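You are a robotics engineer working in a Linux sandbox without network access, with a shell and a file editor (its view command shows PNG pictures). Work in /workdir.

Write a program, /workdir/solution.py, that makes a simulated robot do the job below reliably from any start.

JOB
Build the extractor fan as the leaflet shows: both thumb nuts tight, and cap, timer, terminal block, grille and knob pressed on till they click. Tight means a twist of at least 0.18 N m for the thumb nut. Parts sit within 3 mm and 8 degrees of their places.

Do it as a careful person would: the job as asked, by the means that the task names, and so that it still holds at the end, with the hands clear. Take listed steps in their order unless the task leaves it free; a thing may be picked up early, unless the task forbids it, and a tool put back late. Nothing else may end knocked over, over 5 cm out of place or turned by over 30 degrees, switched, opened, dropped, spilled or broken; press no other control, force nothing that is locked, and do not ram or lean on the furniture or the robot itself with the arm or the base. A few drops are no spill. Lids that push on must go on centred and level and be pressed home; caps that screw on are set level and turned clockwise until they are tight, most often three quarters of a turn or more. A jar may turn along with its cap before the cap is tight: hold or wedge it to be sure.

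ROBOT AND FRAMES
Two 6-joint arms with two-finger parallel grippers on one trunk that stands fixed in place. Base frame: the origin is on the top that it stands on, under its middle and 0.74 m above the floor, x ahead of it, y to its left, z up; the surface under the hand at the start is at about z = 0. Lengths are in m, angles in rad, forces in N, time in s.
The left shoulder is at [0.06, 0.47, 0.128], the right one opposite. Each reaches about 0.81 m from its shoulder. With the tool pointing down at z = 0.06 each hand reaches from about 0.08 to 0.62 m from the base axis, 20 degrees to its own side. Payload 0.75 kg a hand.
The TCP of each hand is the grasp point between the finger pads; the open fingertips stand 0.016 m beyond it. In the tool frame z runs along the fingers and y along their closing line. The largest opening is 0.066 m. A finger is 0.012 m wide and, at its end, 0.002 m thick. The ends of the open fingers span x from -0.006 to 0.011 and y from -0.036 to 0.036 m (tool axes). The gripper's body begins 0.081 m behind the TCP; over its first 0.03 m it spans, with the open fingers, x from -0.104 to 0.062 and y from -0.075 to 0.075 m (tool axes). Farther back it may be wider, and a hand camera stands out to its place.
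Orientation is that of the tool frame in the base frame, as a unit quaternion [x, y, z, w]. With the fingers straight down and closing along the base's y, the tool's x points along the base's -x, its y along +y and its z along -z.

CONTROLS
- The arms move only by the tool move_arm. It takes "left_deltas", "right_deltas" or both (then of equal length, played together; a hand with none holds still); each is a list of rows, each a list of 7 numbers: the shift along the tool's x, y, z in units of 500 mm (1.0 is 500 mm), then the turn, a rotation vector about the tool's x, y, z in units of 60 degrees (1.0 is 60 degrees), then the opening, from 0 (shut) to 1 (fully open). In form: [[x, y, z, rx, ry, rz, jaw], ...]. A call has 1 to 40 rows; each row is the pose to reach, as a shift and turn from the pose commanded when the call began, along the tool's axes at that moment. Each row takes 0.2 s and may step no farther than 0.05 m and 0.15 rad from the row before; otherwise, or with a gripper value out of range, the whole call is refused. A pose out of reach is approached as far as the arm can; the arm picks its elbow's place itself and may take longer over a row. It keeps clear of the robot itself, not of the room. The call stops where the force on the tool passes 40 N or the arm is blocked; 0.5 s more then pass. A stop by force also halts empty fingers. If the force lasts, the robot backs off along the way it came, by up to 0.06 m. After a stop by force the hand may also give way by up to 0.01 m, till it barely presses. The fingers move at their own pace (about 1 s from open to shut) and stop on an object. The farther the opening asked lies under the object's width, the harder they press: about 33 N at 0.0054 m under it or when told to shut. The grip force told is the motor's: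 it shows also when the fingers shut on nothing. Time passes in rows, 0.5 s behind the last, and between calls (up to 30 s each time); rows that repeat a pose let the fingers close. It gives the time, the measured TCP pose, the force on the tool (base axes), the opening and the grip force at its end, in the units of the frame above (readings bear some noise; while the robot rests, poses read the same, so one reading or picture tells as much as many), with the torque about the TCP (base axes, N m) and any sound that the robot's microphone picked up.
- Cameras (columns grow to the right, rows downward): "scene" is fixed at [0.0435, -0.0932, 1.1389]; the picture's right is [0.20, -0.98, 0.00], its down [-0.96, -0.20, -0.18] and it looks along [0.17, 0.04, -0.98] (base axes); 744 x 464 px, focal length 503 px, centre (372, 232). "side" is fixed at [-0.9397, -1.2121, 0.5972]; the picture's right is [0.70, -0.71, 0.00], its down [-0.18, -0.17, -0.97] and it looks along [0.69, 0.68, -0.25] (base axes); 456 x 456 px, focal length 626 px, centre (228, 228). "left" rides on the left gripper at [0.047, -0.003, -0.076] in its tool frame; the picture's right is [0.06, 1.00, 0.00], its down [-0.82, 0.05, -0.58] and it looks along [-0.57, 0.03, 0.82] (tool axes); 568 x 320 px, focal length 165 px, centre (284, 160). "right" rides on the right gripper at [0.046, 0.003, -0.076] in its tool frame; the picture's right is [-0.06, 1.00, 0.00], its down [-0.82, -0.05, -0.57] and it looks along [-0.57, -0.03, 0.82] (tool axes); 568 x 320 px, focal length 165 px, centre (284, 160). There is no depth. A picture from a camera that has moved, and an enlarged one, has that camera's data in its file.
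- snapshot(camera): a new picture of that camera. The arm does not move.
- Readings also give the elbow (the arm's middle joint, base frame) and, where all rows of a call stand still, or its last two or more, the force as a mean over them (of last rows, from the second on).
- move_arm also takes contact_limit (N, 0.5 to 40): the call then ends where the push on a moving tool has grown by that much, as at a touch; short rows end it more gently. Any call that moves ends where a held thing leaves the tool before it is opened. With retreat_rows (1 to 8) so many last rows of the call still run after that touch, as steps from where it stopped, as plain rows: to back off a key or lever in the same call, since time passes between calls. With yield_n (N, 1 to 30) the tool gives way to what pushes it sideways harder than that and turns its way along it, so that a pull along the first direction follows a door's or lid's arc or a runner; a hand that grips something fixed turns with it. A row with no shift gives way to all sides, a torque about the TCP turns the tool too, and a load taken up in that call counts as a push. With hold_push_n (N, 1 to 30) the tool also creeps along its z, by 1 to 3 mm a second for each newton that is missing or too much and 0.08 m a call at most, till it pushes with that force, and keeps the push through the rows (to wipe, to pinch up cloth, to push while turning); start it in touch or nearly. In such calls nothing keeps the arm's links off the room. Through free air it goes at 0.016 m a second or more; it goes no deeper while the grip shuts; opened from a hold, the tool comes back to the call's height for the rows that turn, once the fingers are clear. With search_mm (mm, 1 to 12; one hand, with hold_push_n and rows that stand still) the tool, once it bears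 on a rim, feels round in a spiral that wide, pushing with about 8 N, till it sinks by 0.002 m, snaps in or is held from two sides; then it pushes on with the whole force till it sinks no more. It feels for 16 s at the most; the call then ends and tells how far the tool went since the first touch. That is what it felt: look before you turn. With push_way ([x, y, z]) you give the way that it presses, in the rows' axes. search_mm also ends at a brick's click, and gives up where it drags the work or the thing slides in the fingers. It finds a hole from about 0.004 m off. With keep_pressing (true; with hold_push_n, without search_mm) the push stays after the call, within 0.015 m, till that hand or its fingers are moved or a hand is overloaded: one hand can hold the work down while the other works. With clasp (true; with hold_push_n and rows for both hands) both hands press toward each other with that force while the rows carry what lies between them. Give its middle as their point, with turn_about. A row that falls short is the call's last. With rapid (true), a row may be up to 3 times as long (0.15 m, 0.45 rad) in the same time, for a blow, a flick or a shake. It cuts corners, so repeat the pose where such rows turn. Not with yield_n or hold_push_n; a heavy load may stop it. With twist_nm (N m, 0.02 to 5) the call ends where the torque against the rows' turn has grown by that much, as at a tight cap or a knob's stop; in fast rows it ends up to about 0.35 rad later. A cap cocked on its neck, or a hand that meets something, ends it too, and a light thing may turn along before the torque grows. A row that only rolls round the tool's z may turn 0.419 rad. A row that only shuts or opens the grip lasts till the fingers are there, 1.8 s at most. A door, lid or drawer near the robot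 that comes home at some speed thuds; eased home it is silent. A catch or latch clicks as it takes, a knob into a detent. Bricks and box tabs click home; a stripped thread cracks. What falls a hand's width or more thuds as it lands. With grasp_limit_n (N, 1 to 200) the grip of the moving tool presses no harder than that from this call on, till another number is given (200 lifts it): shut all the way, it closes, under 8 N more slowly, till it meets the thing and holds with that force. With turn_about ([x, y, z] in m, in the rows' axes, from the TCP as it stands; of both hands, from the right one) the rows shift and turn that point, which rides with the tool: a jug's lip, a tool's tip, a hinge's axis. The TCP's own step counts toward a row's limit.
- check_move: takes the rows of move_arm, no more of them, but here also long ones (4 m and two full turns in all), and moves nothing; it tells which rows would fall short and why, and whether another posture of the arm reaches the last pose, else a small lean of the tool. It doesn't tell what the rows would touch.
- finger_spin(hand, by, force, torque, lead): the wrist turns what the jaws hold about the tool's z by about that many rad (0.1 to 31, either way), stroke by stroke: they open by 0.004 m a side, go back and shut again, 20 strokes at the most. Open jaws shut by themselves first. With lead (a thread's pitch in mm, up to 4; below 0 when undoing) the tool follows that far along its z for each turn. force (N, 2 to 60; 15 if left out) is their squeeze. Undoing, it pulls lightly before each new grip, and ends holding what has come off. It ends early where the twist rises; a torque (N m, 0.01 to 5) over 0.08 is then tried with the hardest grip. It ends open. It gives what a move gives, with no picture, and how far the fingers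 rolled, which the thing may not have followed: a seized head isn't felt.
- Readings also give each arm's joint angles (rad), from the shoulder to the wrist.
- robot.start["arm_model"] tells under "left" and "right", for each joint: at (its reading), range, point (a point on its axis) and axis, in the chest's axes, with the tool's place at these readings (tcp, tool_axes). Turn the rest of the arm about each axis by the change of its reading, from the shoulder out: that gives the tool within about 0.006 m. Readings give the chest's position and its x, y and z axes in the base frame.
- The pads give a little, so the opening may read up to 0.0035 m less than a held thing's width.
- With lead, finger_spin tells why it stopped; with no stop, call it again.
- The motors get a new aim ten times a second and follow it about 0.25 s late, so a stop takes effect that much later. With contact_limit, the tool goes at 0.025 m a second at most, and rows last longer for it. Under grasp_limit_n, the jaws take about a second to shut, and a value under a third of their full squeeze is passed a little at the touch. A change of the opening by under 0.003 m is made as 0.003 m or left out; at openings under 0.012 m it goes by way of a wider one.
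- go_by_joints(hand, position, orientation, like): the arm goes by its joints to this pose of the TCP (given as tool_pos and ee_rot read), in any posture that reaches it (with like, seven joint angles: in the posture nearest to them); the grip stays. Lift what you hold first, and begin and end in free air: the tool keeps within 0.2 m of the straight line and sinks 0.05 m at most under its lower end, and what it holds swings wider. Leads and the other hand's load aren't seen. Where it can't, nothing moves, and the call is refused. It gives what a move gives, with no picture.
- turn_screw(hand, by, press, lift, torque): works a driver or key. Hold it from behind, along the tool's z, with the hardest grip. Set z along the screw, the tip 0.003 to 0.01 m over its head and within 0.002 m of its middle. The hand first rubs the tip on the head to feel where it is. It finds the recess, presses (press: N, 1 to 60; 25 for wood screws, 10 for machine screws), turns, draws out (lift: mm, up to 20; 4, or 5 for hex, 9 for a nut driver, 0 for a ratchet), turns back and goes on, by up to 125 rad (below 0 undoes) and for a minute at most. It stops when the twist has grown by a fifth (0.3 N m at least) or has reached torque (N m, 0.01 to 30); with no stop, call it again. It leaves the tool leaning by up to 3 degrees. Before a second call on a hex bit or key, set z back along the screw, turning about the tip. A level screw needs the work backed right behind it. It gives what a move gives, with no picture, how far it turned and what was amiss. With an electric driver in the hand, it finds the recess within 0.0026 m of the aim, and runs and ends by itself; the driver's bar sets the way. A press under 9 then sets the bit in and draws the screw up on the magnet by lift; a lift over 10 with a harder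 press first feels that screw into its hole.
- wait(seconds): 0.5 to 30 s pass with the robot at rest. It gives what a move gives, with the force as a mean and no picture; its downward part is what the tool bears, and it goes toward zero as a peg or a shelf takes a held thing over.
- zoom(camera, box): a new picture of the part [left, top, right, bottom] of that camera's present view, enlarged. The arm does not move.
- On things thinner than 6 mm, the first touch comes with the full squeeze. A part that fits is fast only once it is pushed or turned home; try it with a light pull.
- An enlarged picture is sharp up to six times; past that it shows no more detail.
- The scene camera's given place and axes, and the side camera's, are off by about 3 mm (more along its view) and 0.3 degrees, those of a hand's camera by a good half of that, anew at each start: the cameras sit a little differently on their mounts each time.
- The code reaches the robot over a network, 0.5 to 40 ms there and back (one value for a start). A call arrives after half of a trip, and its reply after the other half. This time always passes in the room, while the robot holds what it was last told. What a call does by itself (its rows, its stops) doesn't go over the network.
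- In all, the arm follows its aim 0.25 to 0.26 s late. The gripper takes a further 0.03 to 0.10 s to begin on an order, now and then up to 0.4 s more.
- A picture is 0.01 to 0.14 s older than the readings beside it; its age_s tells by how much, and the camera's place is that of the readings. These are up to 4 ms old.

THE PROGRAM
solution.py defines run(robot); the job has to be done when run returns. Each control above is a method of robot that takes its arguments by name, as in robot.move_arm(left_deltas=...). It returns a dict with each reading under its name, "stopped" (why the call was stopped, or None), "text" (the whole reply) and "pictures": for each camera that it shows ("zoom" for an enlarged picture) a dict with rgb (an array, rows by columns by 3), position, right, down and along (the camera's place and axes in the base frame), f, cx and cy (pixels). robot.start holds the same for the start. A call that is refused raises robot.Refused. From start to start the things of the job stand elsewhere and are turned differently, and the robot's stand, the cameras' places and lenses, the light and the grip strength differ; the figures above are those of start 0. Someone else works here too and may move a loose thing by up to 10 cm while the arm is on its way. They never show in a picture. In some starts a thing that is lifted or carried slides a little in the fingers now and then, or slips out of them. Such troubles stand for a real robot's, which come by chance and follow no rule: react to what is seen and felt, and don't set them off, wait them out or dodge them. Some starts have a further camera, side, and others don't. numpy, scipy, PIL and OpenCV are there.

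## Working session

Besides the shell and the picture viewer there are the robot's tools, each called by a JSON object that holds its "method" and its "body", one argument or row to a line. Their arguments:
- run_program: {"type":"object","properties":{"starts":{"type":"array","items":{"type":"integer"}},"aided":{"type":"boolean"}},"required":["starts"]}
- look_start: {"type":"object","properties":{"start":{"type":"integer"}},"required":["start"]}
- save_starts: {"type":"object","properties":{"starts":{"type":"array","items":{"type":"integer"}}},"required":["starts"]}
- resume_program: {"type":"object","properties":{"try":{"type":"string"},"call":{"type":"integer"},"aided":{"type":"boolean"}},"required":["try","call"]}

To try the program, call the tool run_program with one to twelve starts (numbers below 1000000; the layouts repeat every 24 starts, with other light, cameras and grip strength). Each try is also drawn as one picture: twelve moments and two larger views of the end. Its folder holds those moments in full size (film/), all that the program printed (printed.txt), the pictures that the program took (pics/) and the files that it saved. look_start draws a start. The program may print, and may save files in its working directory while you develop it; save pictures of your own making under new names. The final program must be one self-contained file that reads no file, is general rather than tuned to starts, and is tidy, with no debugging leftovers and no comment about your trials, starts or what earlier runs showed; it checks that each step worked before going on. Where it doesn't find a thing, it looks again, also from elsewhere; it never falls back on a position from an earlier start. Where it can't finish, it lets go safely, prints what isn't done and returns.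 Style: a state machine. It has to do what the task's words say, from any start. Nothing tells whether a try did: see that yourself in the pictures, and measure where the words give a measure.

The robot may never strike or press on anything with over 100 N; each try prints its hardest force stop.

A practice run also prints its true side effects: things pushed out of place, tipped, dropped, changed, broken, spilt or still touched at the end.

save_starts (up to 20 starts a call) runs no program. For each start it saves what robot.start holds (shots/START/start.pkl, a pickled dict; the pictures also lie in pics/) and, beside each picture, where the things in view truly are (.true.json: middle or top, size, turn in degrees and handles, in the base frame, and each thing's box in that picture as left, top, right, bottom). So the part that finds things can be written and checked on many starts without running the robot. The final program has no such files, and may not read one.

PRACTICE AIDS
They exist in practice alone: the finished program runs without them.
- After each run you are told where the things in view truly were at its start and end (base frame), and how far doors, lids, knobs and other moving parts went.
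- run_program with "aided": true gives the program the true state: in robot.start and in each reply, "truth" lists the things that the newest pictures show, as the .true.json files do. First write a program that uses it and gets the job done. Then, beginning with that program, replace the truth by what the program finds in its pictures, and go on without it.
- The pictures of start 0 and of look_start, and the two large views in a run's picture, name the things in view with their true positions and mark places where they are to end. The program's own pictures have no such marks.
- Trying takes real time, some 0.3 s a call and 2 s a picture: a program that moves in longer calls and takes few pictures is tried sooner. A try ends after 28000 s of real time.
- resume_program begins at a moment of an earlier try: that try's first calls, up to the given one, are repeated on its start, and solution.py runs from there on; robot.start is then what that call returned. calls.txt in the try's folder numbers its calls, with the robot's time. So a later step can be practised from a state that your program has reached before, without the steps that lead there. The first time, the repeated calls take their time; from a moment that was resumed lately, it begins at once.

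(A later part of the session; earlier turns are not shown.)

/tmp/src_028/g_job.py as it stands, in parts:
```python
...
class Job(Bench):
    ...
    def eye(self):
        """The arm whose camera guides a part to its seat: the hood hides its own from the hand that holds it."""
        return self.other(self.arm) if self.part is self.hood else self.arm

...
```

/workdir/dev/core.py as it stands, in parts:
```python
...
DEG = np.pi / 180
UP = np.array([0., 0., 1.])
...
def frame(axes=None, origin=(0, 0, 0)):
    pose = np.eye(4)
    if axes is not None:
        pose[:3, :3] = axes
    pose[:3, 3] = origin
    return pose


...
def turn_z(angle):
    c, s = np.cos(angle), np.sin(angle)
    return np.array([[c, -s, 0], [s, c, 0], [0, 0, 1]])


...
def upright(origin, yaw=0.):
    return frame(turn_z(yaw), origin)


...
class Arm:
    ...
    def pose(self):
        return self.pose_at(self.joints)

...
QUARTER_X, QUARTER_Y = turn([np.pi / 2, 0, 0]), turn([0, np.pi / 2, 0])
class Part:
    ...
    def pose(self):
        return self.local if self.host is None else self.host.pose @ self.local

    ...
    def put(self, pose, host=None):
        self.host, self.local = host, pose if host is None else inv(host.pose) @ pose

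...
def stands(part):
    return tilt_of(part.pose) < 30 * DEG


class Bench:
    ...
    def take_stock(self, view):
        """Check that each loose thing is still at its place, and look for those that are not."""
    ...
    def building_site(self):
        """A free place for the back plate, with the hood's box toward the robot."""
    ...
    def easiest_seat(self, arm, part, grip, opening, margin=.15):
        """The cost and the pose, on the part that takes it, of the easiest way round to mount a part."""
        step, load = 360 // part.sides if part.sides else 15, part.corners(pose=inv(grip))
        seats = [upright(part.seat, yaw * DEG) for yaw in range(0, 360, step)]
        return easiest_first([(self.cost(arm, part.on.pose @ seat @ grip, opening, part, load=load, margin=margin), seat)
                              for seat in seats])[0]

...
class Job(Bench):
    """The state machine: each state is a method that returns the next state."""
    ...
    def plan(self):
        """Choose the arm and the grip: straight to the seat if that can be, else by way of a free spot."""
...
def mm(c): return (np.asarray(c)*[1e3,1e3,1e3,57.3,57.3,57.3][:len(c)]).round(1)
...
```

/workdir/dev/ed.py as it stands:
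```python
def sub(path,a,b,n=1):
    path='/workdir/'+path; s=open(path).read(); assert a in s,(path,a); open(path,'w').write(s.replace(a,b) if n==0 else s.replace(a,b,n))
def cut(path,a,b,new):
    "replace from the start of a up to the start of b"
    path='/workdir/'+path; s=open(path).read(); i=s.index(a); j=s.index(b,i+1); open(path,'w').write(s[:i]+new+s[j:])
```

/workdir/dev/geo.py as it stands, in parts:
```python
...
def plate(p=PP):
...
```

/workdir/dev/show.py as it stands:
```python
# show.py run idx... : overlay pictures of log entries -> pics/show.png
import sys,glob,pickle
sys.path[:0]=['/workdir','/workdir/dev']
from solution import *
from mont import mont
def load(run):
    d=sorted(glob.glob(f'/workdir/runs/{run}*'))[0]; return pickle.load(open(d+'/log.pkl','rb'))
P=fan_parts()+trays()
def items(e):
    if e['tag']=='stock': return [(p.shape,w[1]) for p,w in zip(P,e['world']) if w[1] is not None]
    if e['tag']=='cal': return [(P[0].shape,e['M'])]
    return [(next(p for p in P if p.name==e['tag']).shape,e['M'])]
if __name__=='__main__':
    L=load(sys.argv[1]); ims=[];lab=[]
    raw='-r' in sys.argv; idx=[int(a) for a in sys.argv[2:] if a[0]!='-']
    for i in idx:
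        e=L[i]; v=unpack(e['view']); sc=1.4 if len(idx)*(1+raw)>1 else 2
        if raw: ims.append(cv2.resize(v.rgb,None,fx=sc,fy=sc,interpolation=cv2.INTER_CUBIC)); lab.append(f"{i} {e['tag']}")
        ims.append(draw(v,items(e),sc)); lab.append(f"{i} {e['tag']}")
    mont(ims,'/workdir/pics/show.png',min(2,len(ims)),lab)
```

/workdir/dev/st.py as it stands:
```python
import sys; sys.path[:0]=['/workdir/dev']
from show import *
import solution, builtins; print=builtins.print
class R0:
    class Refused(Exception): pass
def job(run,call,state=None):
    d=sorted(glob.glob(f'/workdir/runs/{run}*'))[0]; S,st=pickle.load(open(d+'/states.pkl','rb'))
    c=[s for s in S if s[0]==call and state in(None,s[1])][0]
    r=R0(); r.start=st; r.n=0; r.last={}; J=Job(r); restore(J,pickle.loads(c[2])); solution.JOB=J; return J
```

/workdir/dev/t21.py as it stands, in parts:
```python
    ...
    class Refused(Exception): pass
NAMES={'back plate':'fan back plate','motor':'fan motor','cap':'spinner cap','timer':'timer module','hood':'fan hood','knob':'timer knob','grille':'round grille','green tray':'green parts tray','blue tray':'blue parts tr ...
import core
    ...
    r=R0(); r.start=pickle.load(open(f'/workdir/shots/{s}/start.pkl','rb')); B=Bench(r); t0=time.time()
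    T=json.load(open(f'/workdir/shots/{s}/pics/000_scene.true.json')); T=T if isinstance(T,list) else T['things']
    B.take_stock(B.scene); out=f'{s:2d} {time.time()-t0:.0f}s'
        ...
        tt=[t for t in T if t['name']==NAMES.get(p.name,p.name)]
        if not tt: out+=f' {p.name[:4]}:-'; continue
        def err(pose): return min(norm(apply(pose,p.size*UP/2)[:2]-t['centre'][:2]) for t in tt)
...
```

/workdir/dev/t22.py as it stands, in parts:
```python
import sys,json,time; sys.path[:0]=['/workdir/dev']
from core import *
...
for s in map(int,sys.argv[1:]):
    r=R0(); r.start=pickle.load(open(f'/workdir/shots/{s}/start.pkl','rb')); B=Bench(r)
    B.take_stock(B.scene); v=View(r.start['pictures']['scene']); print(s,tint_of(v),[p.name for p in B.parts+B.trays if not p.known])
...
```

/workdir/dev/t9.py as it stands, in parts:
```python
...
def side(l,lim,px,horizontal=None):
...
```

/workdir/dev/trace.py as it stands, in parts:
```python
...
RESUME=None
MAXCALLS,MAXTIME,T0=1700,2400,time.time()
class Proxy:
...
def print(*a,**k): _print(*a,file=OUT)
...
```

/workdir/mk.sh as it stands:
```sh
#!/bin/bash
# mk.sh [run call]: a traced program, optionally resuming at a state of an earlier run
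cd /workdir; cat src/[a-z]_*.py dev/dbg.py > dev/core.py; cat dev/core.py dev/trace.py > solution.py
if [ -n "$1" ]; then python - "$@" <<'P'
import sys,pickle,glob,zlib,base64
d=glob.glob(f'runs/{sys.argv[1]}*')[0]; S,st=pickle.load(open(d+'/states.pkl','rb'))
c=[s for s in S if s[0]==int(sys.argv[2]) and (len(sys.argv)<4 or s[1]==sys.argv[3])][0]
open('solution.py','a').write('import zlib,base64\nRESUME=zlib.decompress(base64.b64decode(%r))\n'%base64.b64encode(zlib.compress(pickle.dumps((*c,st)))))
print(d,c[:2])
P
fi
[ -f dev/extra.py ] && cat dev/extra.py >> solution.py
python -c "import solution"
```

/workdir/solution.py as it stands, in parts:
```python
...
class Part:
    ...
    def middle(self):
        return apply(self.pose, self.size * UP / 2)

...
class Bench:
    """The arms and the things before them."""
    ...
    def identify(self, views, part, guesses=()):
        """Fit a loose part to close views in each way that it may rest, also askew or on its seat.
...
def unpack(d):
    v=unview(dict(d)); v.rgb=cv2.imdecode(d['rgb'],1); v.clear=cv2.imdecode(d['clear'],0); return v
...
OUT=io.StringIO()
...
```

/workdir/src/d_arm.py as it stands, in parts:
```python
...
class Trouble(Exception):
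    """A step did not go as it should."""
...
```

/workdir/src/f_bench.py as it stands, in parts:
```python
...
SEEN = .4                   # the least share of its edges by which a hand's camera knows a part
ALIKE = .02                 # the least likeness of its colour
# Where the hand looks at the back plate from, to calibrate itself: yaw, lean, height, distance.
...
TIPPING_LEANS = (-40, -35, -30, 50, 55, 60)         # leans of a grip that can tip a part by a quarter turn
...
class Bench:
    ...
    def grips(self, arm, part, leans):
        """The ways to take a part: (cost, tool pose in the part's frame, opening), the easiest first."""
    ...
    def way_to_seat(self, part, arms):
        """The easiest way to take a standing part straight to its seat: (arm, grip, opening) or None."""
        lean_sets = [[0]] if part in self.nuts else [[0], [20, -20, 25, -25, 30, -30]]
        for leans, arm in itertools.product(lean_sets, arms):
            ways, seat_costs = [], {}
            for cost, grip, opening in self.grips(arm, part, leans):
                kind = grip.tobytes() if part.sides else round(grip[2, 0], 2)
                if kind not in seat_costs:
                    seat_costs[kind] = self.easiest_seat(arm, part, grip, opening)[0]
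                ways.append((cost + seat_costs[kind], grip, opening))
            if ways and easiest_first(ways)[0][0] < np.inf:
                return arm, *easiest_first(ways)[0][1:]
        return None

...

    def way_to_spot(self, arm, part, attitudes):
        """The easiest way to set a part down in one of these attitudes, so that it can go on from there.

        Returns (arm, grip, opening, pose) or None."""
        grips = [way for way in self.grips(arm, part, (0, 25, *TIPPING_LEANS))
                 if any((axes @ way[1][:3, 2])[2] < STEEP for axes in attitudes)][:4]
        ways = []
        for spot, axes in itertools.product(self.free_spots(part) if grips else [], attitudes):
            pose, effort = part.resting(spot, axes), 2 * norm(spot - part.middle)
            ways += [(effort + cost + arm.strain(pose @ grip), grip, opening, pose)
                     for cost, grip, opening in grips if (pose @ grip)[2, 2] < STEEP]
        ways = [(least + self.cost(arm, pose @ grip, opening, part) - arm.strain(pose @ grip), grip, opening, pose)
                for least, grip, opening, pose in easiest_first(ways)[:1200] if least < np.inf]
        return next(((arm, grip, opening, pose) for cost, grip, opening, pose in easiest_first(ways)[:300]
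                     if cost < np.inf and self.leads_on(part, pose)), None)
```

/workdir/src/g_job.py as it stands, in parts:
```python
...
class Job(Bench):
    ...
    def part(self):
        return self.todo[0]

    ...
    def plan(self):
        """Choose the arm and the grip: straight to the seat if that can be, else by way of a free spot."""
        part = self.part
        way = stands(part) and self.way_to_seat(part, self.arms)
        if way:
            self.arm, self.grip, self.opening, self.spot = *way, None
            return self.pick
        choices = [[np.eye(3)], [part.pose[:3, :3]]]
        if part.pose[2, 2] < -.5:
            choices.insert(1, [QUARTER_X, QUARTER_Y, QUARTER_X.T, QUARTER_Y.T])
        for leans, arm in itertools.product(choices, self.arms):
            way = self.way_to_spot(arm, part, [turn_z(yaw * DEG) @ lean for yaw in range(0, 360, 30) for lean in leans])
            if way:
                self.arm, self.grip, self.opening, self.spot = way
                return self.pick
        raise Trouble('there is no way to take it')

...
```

View /workdir/pics/show.png

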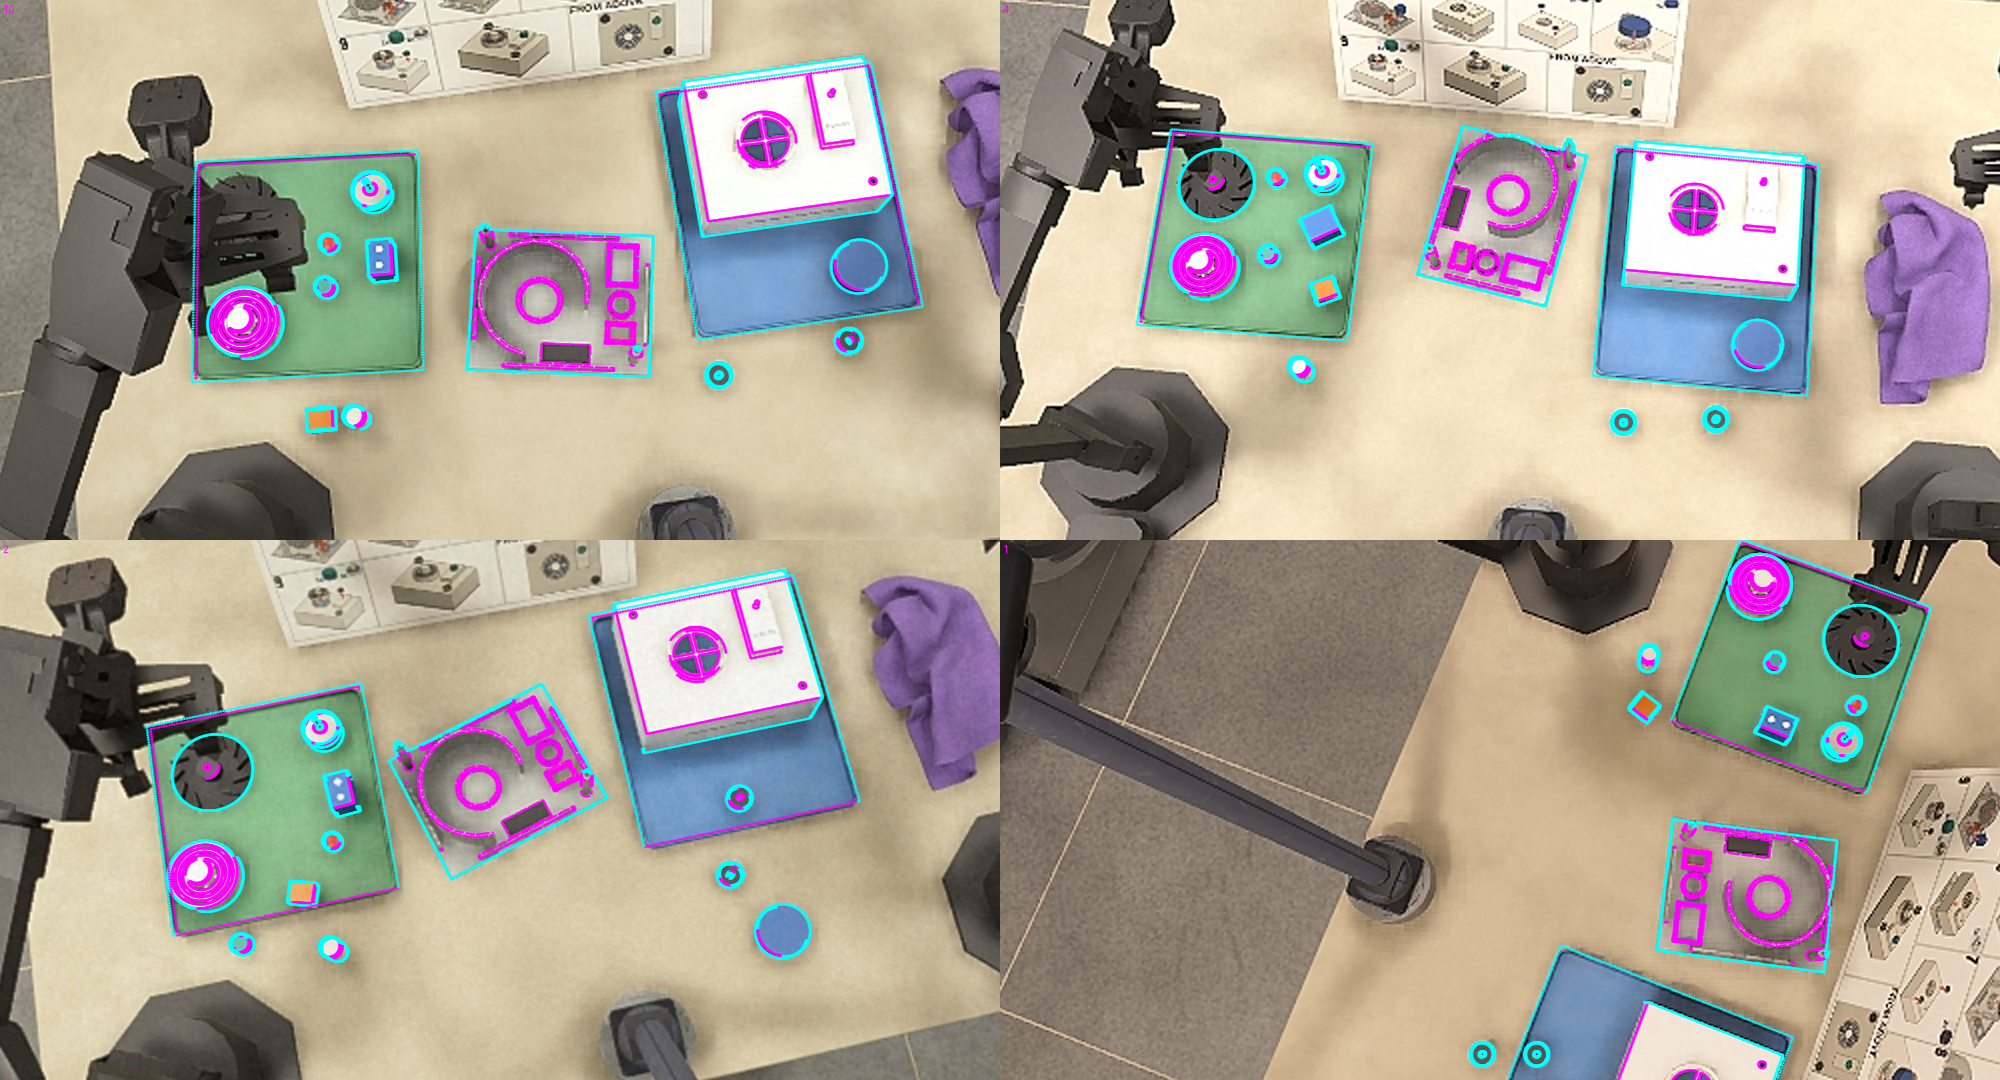

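```bash
cd /workdir; cat > dev/t23.py <<'EOF'
# dry run of the planner on the saved starts
import sys,json,time,os; sys.path[:0]=['/workdir/dev']
from core import *
class R0:
    class Refused(Exception): pass
def stock(s):
    r=R0(); r.start=pickle.load(open(f'/workdir/shots/{s}/start.pkl','rb')); J=Job(r); f=f'/tmp/stock{s}.pkl'
    if not os.path.exists(f):
        J.take_stock(J.scene); T=json.load(open(f'/workdir/shots/{s}/pics/000_scene.true.json')); T=T if isinstance(T,list) else T['things']
        d=np.r_[(np.array([t for t in T if t['name']=='fan back plate'][0]['centre'])-J.plate.middle)[:2],0]
        pickle.dump([frame(None,d)@p.local if p.known else None for p in J.parts+J.trays],open(f,'wb'))
    for p,l in zip(J.parts+J.trays,pickle.load(open(f,'rb'))): p.local=l
    return J
if __name__=='__main__':
  for s in map(int,sys.argv[1:]):
    J=stock(s); t0=time.time(); site=J.building_site(); J.plate.put(site); J.todo.pop(0); out=f'{s:2d} {mm(site[:2,3]).round()}'
    rng=np.random.default_rng(s)
    while J.todo:
        p=J.part; out+=f' {p.name[:4]}:'
        if not p.known: out+='?'; J.todo.pop(0); continue
        if p.sides==2 and not stands(p) and rng.random()<.5: p.put(p.pose@frame(np.diag([1,-1,-1]),p.size*UP))
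        for k in range(5):
            try: J.plan()
            except Trouble: out+='FAIL'; break
            lean=np.arccos(-(p.pose@J.grip)[2,2])/DEG
            out+=J.arm.side[0]+('%d'%round(lean) if lean>2 else '')
            if J.spot is None: break
            p.put(J.spot); out+='>'
        if J.spot is None:
            p.put(p.on.pose@J.easiest_seat(J.arm,p,J.grip,J.opening)[1],p.on)
        else: p.put(p.on.pose@upright(p.seat),p.on)
        J.todo.pop(0)
    print(out,'%ds'%(time.time()-t0),flush=True)
EOF
(python dev/t23.py 0 1 2 3 4 5 6 7 8 9 & python dev/t23.py 10 11 12 13 14 15 16 17 18 19; wait) 2>&1 | sort -n
```

```text
  lean=np.arccos(-(p.pose@J.grip)[2,2])/DEG
  lean=np.arccos(-(p.pose@J.grip)[2,2])/DEG
 0 [275.  95.] moto:l impe:l cap:l term:l30>l capa:l time:l30>l hood:r20 thum:l25>l thum:l50>l filt:l50>l knob:l gril:l 19s
/workdir/dev/t23.py:25: RuntimeWarning: invalid value encountered in arccos
/workdir/dev/t23.py:25: RuntimeWarning: invalid value encountered in arccos
 1 [275. 105.] moto:l impe:l cap:l term:l40>l capa:l time:l hood:r20 thum:l35>l thum:l25>l filt:l50>l knob:l gril:l 16s
 2 [275.  95.] moto:l impe:l cap:l term:l30>l50>l capa:l time:l hood:r20 thum:l40>l thum:l25>l filt:l25>l knob:l gril:l 19s
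 3 [275.  95.] moto:l impe:l cap:l term:l40>l capa:l time:l50>l hood:r20 thum:l thum:l35>l filt:l50>l knob:l gril:l 15s
 4 [275.  95.] moto:l impe:l cap:l term:l>l35>l capa:l time:l50>l hood:r20 thum:l40>l thum:l30>l filt:l50>l knob:l gril:l 23s
 5 [275.  95.] moto:l impe:l cap:l term:l30>l capa:l time:l hood:r20 thum:l40>l thum:l25>l filt:l55>l knob:l gril:l 14s
 6 [275. 115.] moto:l impe:l cap:l term:l40>l capa:l time:l50>l hood:r25 thum:l thum:l35>l filt:l50>l knob:l gril:l 16s
 7 [275.  95.] moto:l impe:l cap:l term:l30>l capa:l time:l50>l hood:r20 thum:l25>l thum:l filt:l55>l knob:l gril:l 13s
 8 [275.  95.] moto:l impe:l cap:l term:l>l40>l capa:l time:l hood:r20 thum:l30>l thum:l30>l filt:l50>l knob:l gril:l 19s
 9 [275.  95.] moto:l impe:l cap:l term:l>l30>l capa:l time:l35>l hood:r20 thum:l35>l thum:r>l filt:l50>l knob:l gril:l 21s
10 [275.  95.] moto:l impe:? cap:l term:l40>l capa:l time:l hood:r20 thum:l thum:l40>l filt:l50>l knob:l gril:l 11s
11 [275.  95.] moto:l impe:l cap:l term:l>l35>l capa:l time:l hood:r20 thum:l30>l thum:l30>l filt:l55>l knob:l gril:l 19s
12 [275.  95.] moto:l impe:l cap:l term:l30>l30>l capa:l time:l>l50>l hood:r20 thum:l30>l thum:l40>l filt:l55>l knob:l25 gril:l 25s
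13 [275.  95.] moto:l impe:l cap:l term:l>l40>l capa:l time:l40>l20 hood:r20 thum:l25>l thum:l40>l filt:l50>l knob:l gril:l 22s
14 [275.  95.] moto:l impe:l cap:l term:l>l30>l capa:l time:l hood:r20 thum:l thum:l25>l filt:l60>l knob:l gril:l 12s
15 [275.  95.] moto:l impe:l cap:l term:l50>l capa:l time:l hood:r20 thum:l thum:l40>l filt:l50>l knob:l gril:l 11s
16 [275.  95.] moto:l impe:l cap:l term:l40>l capa:l time:l30>l hood:r20 thum:l25>l thum:l40>l filt:l50>l knob:l gril:l 18s
17 [275.  95.] moto:l impe:l cap:l term:l30>l capa:l time:l30>l hood:r20 thum:l25>l thum:l25>l filt:l55>l knob:l gril:l 17s
18 [275.  95.] moto:l impe:l cap:l term:l40>l capa:l time:l>l30>l hood:r20 thum:l35>l thum:l25>l filt:l60>l knob:l gril:l 18s
19 [275.  95.] moto:l impe:l cap:l term:l>l40>l capa:l time:l50>l hood:r20 thum:l thum:l50>l filt:l55>l knob:l gril:l 14s
```

```bash
cd /workdir; python - <<'EOF'
import sys; sys.path[:0]=['dev']
from ed import *
cut('src/g_job.py','        choices = [[np.eye(3)], [part.pose[:3, :3]]]','        raise Trouble(\'there is no way to take it\')','''        as_it_is = [np.eye(3) if stands(part) else part.pose[:3, :3]]
        tipped = [QUARTER_X, QUARTER_Y, QUARTER_X.T, QUARTER_Y.T] if part.pose[2, 2] < -.5 else [np.eye(3)]
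        choices = [(tipped, TIPPING_LEANS)] * (not stands(part)) + [(as_it_is, (0,)), (as_it_is, (25, -25, 40))]
        for (faces, leans), arm in itertools.product(choices, self.arms):
            attitudes = [turn_z(yaw * DEG) @ face for yaw in range(0, 360, 30) for face in faces]
            way = self.way_to_spot(arm, part, attitudes, leans)
            if way:
                self.arm, self.grip, self.opening, self.spot = way
                return self.pick
''')
sub('src/f_bench.py','def way_to_spot(self, arm, part, attitudes):','def way_to_spot(self, arm, part, attitudes, leans):')
sub('src/f_bench.py','self.grips(arm, part, (0, 25, *TIPPING_LEANS))','self.grips(arm, part, leans)')
sub('dev/t23.py','np.arccos(-(p.pose@J.grip)[2,2])','np.arccos(np.clip(-(p.pose@J.grip)[2,2],-1,1))')
EOF
./mk.sh; (python dev/t23.py 0 1 2 3 4 5 6 7 8 9 & python dev/t23.py 10 11 12 13 14 15 16 17 18 19; wait) 2>&1 | sort -n
```

```text
 0 [275.  95.] moto:l impe:l cap:l term:l30>l capa:l time:l30>l hood:r20 thum:r>l thum:r>l filt:r>l knob:l gril:l 23s
 1 [275. 105.] moto:l impe:l cap:l term:l40>l capa:l time:l hood:r20 thum:r>l thum:r>l filt:r>l knob:l gril:l 14s
 2 [275.  95.] moto:l impe:l cap:l term:l>l40>l capa:l time:l hood:r20 thum:r>l thum:r>l filt:r>l knob:l gril:l 17s
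 3 [275.  95.] moto:l impe:l cap:l term:l40>l capa:l time:l50>l hood:r20 thum:l thum:r>l filt:r>l knob:l gril:l 14s
 4 [275.  95.] moto:l impe:l cap:l term:l>l35>l capa:l time:l50>l hood:r20 thum:r>l thum:r>l filt:r>l knob:l gril:l 23s
 5 [275.  95.] moto:l impe:l cap:l term:l30>l capa:l time:l hood:r20 thum:r>l thum:r>l filt:r>l knob:l gril:l 11s
 6 [275. 115.] moto:l impe:l cap:l term:l40>l capa:l time:l50>l hood:r25 thum:l thum:r>l filt:r>l knob:l gril:l 13s
 7 [275.  95.] moto:l impe:l cap:l term:l30>l capa:l time:l50>l hood:r20 thum:r>l thum:l filt:r>l knob:l gril:l 13s
 8 [275.  95.] moto:l impe:l cap:l term:l>l40>l capa:l time:l hood:r20 thum:r>l thum:r>l filt:r>l knob:l gril:l 19s
 9 [275.  95.] moto:l impe:l cap:l term:l>l30>l capa:l time:l35>l hood:r20 thum:r>l thum:r>l filt:r>l knob:l gril:l 26s
10 [275.  95.] moto:l impe:? cap:l term:l40>l capa:l time:l hood:r20 thum:l thum:r>l filt:r>l knob:l gril:l 15s
11 [275.  95.] moto:l impe:l cap:l term:l>l35>l capa:l time:l hood:r20 thum:r>l thum:r>l filt:r>l knob:l gril:l 28s
12 [275.  95.] moto:l impe:l cap:l term:l>l30>l capa:l time:l>l50>l hood:r20 thum:r>l thum:r>l filt:r>l knob:l25 gril:l 29s
13 [275.  95.] moto:l impe:l cap:l term:l>l40>l capa:l time:l40>l20 hood:r20 thum:r>l thum:r>l filt:r>l knob:l gril:l 21s
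14 [275.  95.] moto:l impe:l cap:l term:l>l30>l capa:l time:l hood:r20 thum:l thum:r>l filt:r>l knob:l gril:l 10s
15 [275.  95.] moto:l impe:l cap:l term:l50>l capa:l time:l hood:r20 thum:l thum:r>l filt:r>l knob:l gril:l 10s
16 [275.  95.] moto:l impe:l cap:l term:l40>l capa:l time:l30>l hood:r20 thum:r>l thum:r>l filt:r>l knob:l gril:l 14s
17 [275.  95.] moto:l impe:l cap:l term:l30>l capa:l time:l30>l hood:r20 thum:r>l thum:r>l filt:r>l knob:l gril:l 15s
18 [275.  95.] moto:l impe:l cap:l term:l40>l capa:l time:l>l30>l hood:r20 thum:r>l thum:r>l filt:r>l knob:l gril:l 23s
19 [275.  95.] moto:l impe:l cap:l term:l>l40>l capa:l time:l50>l hood:r20 thum:l thum:r>l filt:r>l knob:l gril:l 15s
```

```bash
cd /workdir; cat > dev/t24.py <<'EOF'
import sys; sys.path[:0]=['/workdir/dev']
from st import *
import solution
raw=solution.Bench.identify
for run in sys.argv[1:]:
    L=load(run); J=job(run,0); n=0
    for i,e in enumerate(L):
        if 'rec' not in e: continue
        n+=1
        if n>22: break
        for p,(nm,M,h) in zip(J.parts+J.trays,e['world']): p.host=None; p.local=M
        c=[p for p in J.parts if p.name==e['tag'] and p.known]; part=min(c,key=lambda p:norm(p.middle[:2]-e['rec'][:2]))
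        solution.OUT.seek(0); solution.OUT.truncate(); J.identify([unpack(e['view'])],part); print(run,i,solution.OUT.getvalue().strip()[6:])
EOF
(python dev/t24.py 028_start3 028_start5 028_start6 028_start2 > /tmp/a.txt & python dev/t24.py 028_start4 028_start1 > /tmp/b.txt; wait) 2>&1 | tail; cat /tmp/a.txt /tmp/b.txt | cut -c5-200
```

```text
start3 24 motor 1 [('0.81', 'c0.89', [0.0, -0.0, 1.0])] [-1.1 -1.1 -4.1]
start3 36 impeller 1 [('0.89', 'c0.97', [-0.0, -0.0, 1.0])] [-2.3 -0.7  0.7]
start3 48 cap 1 [('0.94', 'c0.95', [0.0, -0.0, 1.0])] [-2.  -0.3  1.2]
start3 58 terminal block 1 [('0.86', 'c0.99', [0.0, 1.0, -0.0]), ('0.70', 'c0.99', [-1.0, -0.0, -0.0]), ('0.67', 'c0.99', [-0.0, -0.0, 1.0])] [0.2 0.8 0.1]
start3 64 terminal block 1 [('0.81', 'c0.94', [-0.0, 0.0, 1.0]), ('0.63', 'c0.93', [-1.0, 0.0, 0.0]), ('0.43', 'c0.87', [0.0, 1.0, 0.0])] [ 0.2  1.2 -0.6]
start3 75 capacitor 1 [('0.94', 'c0.97', [0.0, -0.0, 1.0])] [-0.4  0.9  0.8]
start3 85 timer 1 [('0.90', 'c0.83', [-1.0, -0.0, 0.0]), ('0.68', 'c0.79', [0.0, 1.0, -0.0]), ('0.56', 'c0.84', [-0.0, -0.0, 1.0])] [-1.4 -0.4  0.7]
start3 91 timer 1 [('0.91', 'c0.88', [0.0, -0.0, 1.0]), ('0.79', 'c0.87', [0.0, 1.0, 0.0]), ('0.59', 'c0.89', [-1.0, -0.0, 0.0])] [ 0.  -0.2  0.5]
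start3 108 hood 1 [('0.79', 'c0.71', [-0.0, -0.0, 1.0])] [-1.3 -1.2  5.7]
start3 118 thumb nut 1 [('0.74', 'c0.91', [0.0, -0.0, 1.0])] [-0.2 -0.   0.8]
start3 146  thumb nut 1 [('0.78', 'c0.88', [-0.0, -0.0, 1.0])] [-0.7 -0.8  1. ]
start3 151  thumb nut 1 [('0.77', 'c0.93', [0.0, 0.0, 1.0])] [-0.9  0.8  0.9]
start3 177  thumb nut 1 [('0.77', 'c0.94', [-0.0, 0.0, 1.0])] [ 3.2 -4.6 -0. ]
start5 24  motor 1 [('0.82', 'c0.91', [0.0, -0.0, 1.0])] [ 0.4 -2.3 -4.4]
start5 34  impeller 1 [('0.90', 'c0.95', [-0.0, -0.0, 1.0])] [-0.1 -1.6  0.8]
start5 44  cap 1 [('0.96', 'c0.93', [0.0, -0.0, 1.0])] [-0.1 -1.3  0.5]
start5 54  terminal block 1 [('0.88', 'c0.98', [0.0, 1.0, 0.0]), ('0.69', 'c0.97', [-1.0, 0.0, 0.0]), ('0.53', 'c0.98', [0.0, -0.0, 1.0])] [0.7 0.4 0.7]
start5 60  terminal block 1 [('0.90', 'c0.81', [0.0, 0.0, 1.0]), ('0.73', 'c0.82', [-1.0, -0.0, 0.0]), ('0.51', 'c0.84', [-0.0, 1.0, 0.0])] [ 0.5 -0.8  0.3]
start5 73  capacitor 1 [('0.97', 'c0.93', [0.0, -0.0, 1.0])] [-0.4 -1.   1.7]
start5 75  capacitor 1 [('0.26', 'c0.97', [0.0, -0.0, 1.0])] [-6.6  1.9  0.6]
start5 77  capacitor 1 [('0.16', 'c0.88', [-0.0, 0.0, 1.0])] [-2.6  9.3 -3.3]
start6 24  motor 1 [('0.80', 'c0.95', [0.0, -0.0, 1.0])] [ 0.5 -1.7 -3.8]
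start6 34  impeller 1 [('0.87', 'c0.88', [-0.0, -0.0, 1.0])] [ 0.5 -1.5  0.4]
start6 44  cap 1 [('0.95', 'c0.85', [0.0, -0.0, 1.0])] [-0.1 -1.1  0.5]
start6 54  terminal block 1 [('0.87', 'c0.80', [-0.0, 1.0, -0.0]), ('0.64', 'c0.67', [-0.0, 0.0, 1.0]), ('0.64', 'c0.88', [-1.0, -0.0, -0.0])] [0.9 0.7 0. ]
start6 60  terminal block 1 [('0.77', 'c0.67', [-0.0, 0.0, 1.0]), ('0.60', 'c0.69', [-1.0, 0.0, -0.0]), ('0.42', 'c0.65', [0.0, 1.0, -0.0])] [-0.4 -1.3 -0.2]
start6 71  capacitor 1 [('0.97', 'c0.86', [0.0, -0.0, 1.0])] [-1.4 -0.5  1.9]
start6 75  capacitor 1 [('0.23', 'c0.67', [-0.0, -0.0, 1.0])] [ 9.9 -1.1 -0.7]
start2 29  motor 1 [('0.81', 'c0.95', [0.0, -0.0, 1.0])] [-1.3 -1.3 -4.5]
start2 39  impeller 1 [('0.90', 'c0.70', [-0.0, -0.0, 1.0])] [-1.7 -0.8  0.8]
start4 24 motor 1 [('0.81', 'c0.95', [0.0, -0.0, 1.0])] [-1.2 -1.  -3.8]
start4 40 impeller 1 [('0.90', 'c0.74', [-0.0, -0.0, 1.0])] [-2.  -0.6  0.8]
start4 50 cap 1 [('0.95', 'c0.98', [0.0, -0.0, 1.0])] [-1.5 -0.7 -0. ]
start4 60 terminal block 1 [('0.91', 'c0.91', [0.0, 1.0, 0.0]), ('0.67', 'c0.94', [-0.0, -0.0, 1.0]), ('0.60', 'c0.89', [-1.0, 0.0, -0.0])] [-2.  -1.   2.9]
start4 64 terminal block 1 [('0.91', 'c0.70', [-0.0, 1.0, 0.0]), ('0.67', 'c0.71', [-1.0, -0.0, -0.0]), ('0.67', 'c0.48', [-0.0, 0.0, 1.0])] [-2.2 -1.3  2.1]
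start4 70 terminal block 1 [('0.91', 'c0.60', [0.0, 1.0, -0.0]), ('0.70', 'c0.70', [0.0, -0.0, 1.0]), ('0.63', 'c0.62', [-1.0, -0.0, -0.0])] [-0.8  0.3  1.4]
start4 76 terminal block 1 [('0.91', 'c0.58', [0.0, 1.0, 0.0]), ('0.70', 'c0.68', [0.0, -0.0, 1.0]), ('0.68', 'c0.61', [-1.0, -0.0, -0.0])] [-0.3  0.1  1.7]
start4 82 terminal block 1 [('0.89', 'c0.58', [0.0, 1.0, 0.0]), ('0.67', 'c0.60', [-1.0, -0.0, -0.0]), ('0.59', 'c0.59', [0.0, 0.0, 1.0])] [-0.6 -0.1  1.2]
start4 88 terminal block 1 [('0.86', 'c0.90', [-0.0, 1.0, 0.0]), ('0.57', 'c0.76', [-0.0, -0.0, 1.0]), ('0.54', 'c0.68', [-1.0, 0.0, -0.0])] [ 0.  -0.2  1. ]
start4 94 terminal block 1 [('0.80', 'c0.93', [0.0, 1.0, 0.0]), ('0.62', 'c0.94', [-1.0, -0.0, 0.0]), ('0.57', 'c0.93', [-0.0, 0.0, 1.0])] [-0.2  0.3  0.8]
start4 100  terminal block 1 [('0.85', 'c0.91', [0.0, 1.0, 0.0]), ('0.66', 'c0.92', [-0.0, -0.0, 1.0]), ('0.63', 'c0.92', [-1.0, -0.0, -0.0])] [-0.3  0.4  0.7]
start4 106  terminal block 1 [('0.83', 'c0.92', [-0.0, 1.0, 0.0]), ('0.63', 'c0.92', [-1.0, -0.0, 0.0]), ('0.55', 'c0.92', [-0.0, -0.0, 1.0])] [0.3 0.1 0.9]
start4 112  terminal block 1 [('0.84', 'c0.92', [0.0, 1.0, 0.0]), ('0.63', 'c0.92', [-0.0, -0.0, 1.0]), ('0.60', 'c0.92', [-1.0, -0.0, 0.0])] [-0.4  0.7  0.6]
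start4 118  terminal block 1 [('0.82', 'c0.93', [0.0, 1.0, 0.0]), ('0.60', 'c0.93', [-1.0, -0.0, -0.0]), ('0.56', 'c0.93', [-0.0, -0.0, 1.0])] [-0.2  0.2  0.9]
start4 124  terminal block 1 [('0.81', 'c0.92', [0.0, 1.0, 0.0]), ('0.64', 'c0.93', [-1.0, -0.0, 0.0]), ('0.58', 'c0.93', [-0.0, -0.0, 1.0])] [-0.4 -0.1  0.7]
start4 130  terminal block 1 [('0.84', 'c0.92', [0.0, 1.0, 0.0]), ('0.65', 'c0.93', [-1.0, -0.0, 0.0]), ('0.58', 'c0.93', [-0.0, -0.0, 1.0])] [-0.4  0.   0.8]
start4 136  terminal block 1 [('0.84', 'c0.92', [0.0, 1.0, 0.0]), ('0.61', 'c0.93', [-1.0, -0.0, 0.0]), ('0.57', 'c0.93', [-0.0, -0.0, 1.0])] [-0.3  0.5  1. ]
start1 24  motor 1 [('0.80', 'c0.88', [0.0, -0.0, 1.0])] [-1.4 -0.7 -4. ]
start1 34  impeller 1 [('0.91', 'c0.89', [-0.0, -0.0, 1.0])] [-2.5 -0.   0.9]
start1 44  cap 1 [('0.96', 'c0.89', [0.0, -0.0, 1.0])] [-2.2 -0.   1.2]
start1 54  terminal block 1 [('0.79', 'c0.97', [-0.0, 1.0, -0.0]), ('0.54', 'c0.97', [-0.0, -0.0, 1.0]), ('0.49', 'c0.95', [-1.0, 0.0, -0.0])] [-1.3  4.4 -3.2]
start1 60  terminal block 1 [('0.81', 'c0.98', [0.0, 1.0, -0.0]), ('0.71', 'c0.98', [0.0, -0.0, 1.0]), ('0.49', 'c0.98', [-1.0, -0.0, -0.0])] [-0.2 -0.1 -0.5]
start1 66  terminal block 1 [('0.88', 'c0.98', [-0.0, 1.0, 0.0]), ('0.73', 'c0.99', [0.0, -0.0, 1.0]), ('0.56', 'c0.99', [-1.0, -0.0, -0.0])] [-0.2 -0.1 -0.6]
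start1 72  terminal block 1 [('0.88', 'c0.98', [-0.0, 1.0, 0.0]), ('0.73', 'c0.99', [0.0, -0.0, 1.0]), ('0.53', 'c0.99', [-1.0, -0.0, 0.0])] [-0.4  0.3 -0.3]
start1 78  terminal block 1 [('0.88', 'c0.98', [-0.0, 1.0, 0.0]), ('0.74', 'c0.98', [-0.0, -0.0, 1.0]), ('0.52', 'c0.98', [-1.0, -0.0, -0.0])] [ 0.   0.1 -0.4]
start1 84  terminal block 1 [('0.87', 'c0.95', [0.0, 1.0, -0.0]), ('0.68', 'c0.93', [0.0, 0.0, 1.0]), ('0.60', 'c0.91', [-1.0, -0.0, -0.0])] [-0.5  0.2  0.7]
start1 90  terminal block 1 [('0.87', 'c0.96', [0.0, 1.0, -0.0]), ('0.68', 'c0.95', [0.0, 0.0, 1.0]), ('0.60', 'c0.91', [-1.0, -0.0, -0.0])] [ 0.1 -0.1  0.7]
start1 96  terminal block 1 [('0.89', 'c0.97', [0.0, 1.0, -0.0]), ('0.63', 'c0.94', [-0.0, 0.0, 1.0]), ('0.59', 'c0.93', [-1.0, 0.0, 0.0])] [-0.3  0.3  0.2]
start1 102  terminal block 1 [('0.87', 'c0.96', [0.0, 1.0, -0.0]), ('0.69', 'c0.94', [0.0, 0.0, 1.0]), ('0.66', 'c0.97', [-1.0, -0.0, 0.0])] [-0.2  0.   0.7]
start1 108  terminal block 1 [('0.87', 'c0.95', [0.0, 1.0, -0.0]), ('0.68', 'c0.94', [0.0, 0.0, 1.0]), ('0.59', 'c0.91', [-1.0, 0.0, 0.0])] [-0.2  0.1  0.7]
start1 114  terminal block 1 [('0.88', 'c0.96', [0.0, 1.0, -0.0]), ('0.69', 'c0.94', [0.0, 0.0, 1.0]), ('0.65', 'c0.97', [-1.0, -0.0, 0.0])] [0.  0.1 0.5]
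start1 120  terminal block 1 [('0.86', 'c0.96', [0.0, 1.0, -0.0]), ('0.66', 'c0.94', [0.0, 0.0, 1.0]), ('0.61', 'c0.97', [-1.0, -0.0, 0.0])] [-0.1 -0.3  0.6]
start1 126  terminal block 1 [('0.87', 'c0.97', [0.0, 1.0, -0.0]), ('0.68', 'c0.93', [0.0, 0.0, 1.0]), ('0.66', 'c0.98', [-1.0, -0.0, 0.0])] [-0.3  0.1  0.4]
start1 132  terminal block 1 [('0.89', 'c0.95', [0.0, 1.0, -0.0]), ('0.63', 'c0.93', [0.0, 0.0, 1.0]), ('0.56', 'c0.93', [-1.0, 0.0, 0.0])] [-0.8  0.6  0.3]
start1 138  terminal block 1 [('0.88', 'c0.96', [0.0, 1.0, -0.0]), ('0.69', 'c0.94', [0.0, 0.0, 1.0]), ('0.60', 'c0.91', [-1.0, -0.0, -0.0])] [-0.1  0.2  0.3]
start1 144  terminal block 1 [('0.87', 'c0.96', [0.0, 1.0, -0.0]), ('0.67', 'c0.93', [0.0, 0.0, 1.0]), ('0.60', 'c0.91', [-1.0, -0.0, -0.0])] [-0.3  0.2  0.7]
start1 150  terminal block 1 [('0.87', 'c0.96', [0.0, 1.0, -0.0]), ('0.68', 'c0.93', [0.0, 0.0, 1.0]), ('0.60', 'c0.92', [-1.0, 0.0, -0.0])] [-0.2  0.   0.9]
start1 156  terminal block 1 [('0.87', 'c0.94', [0.0, 1.0, -0.0]), ('0.67', 'c0.92', [0.0, 0.0, 1.0]), ('0.60', 'c0.91', [-1.0, -0.0, -0.0])] [-0.7  0.3  1. ]
start1 162  terminal block 1 [('0.88', 'c0.95', [0.0, 1.0, -0.0]), ('0.69', 'c0.92', [0.0, 0.0, 1.0]), ('0.61', 'c0.91', [-1.0, 0.0, 0.0])] [-0.5 -0.   0.8]
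```

```bash
cd /workdir; sed -i 's/^ALIKE = .02 /ALIKE = .1  /' src/f_bench.py; sed -i 's/MAXCALLS,MAXTIME,T0=1700,2400/MAXCALLS,MAXTIME,T0=1700,4200/' dev/trace.py; ./mk.sh
```

```text
(no output)
```

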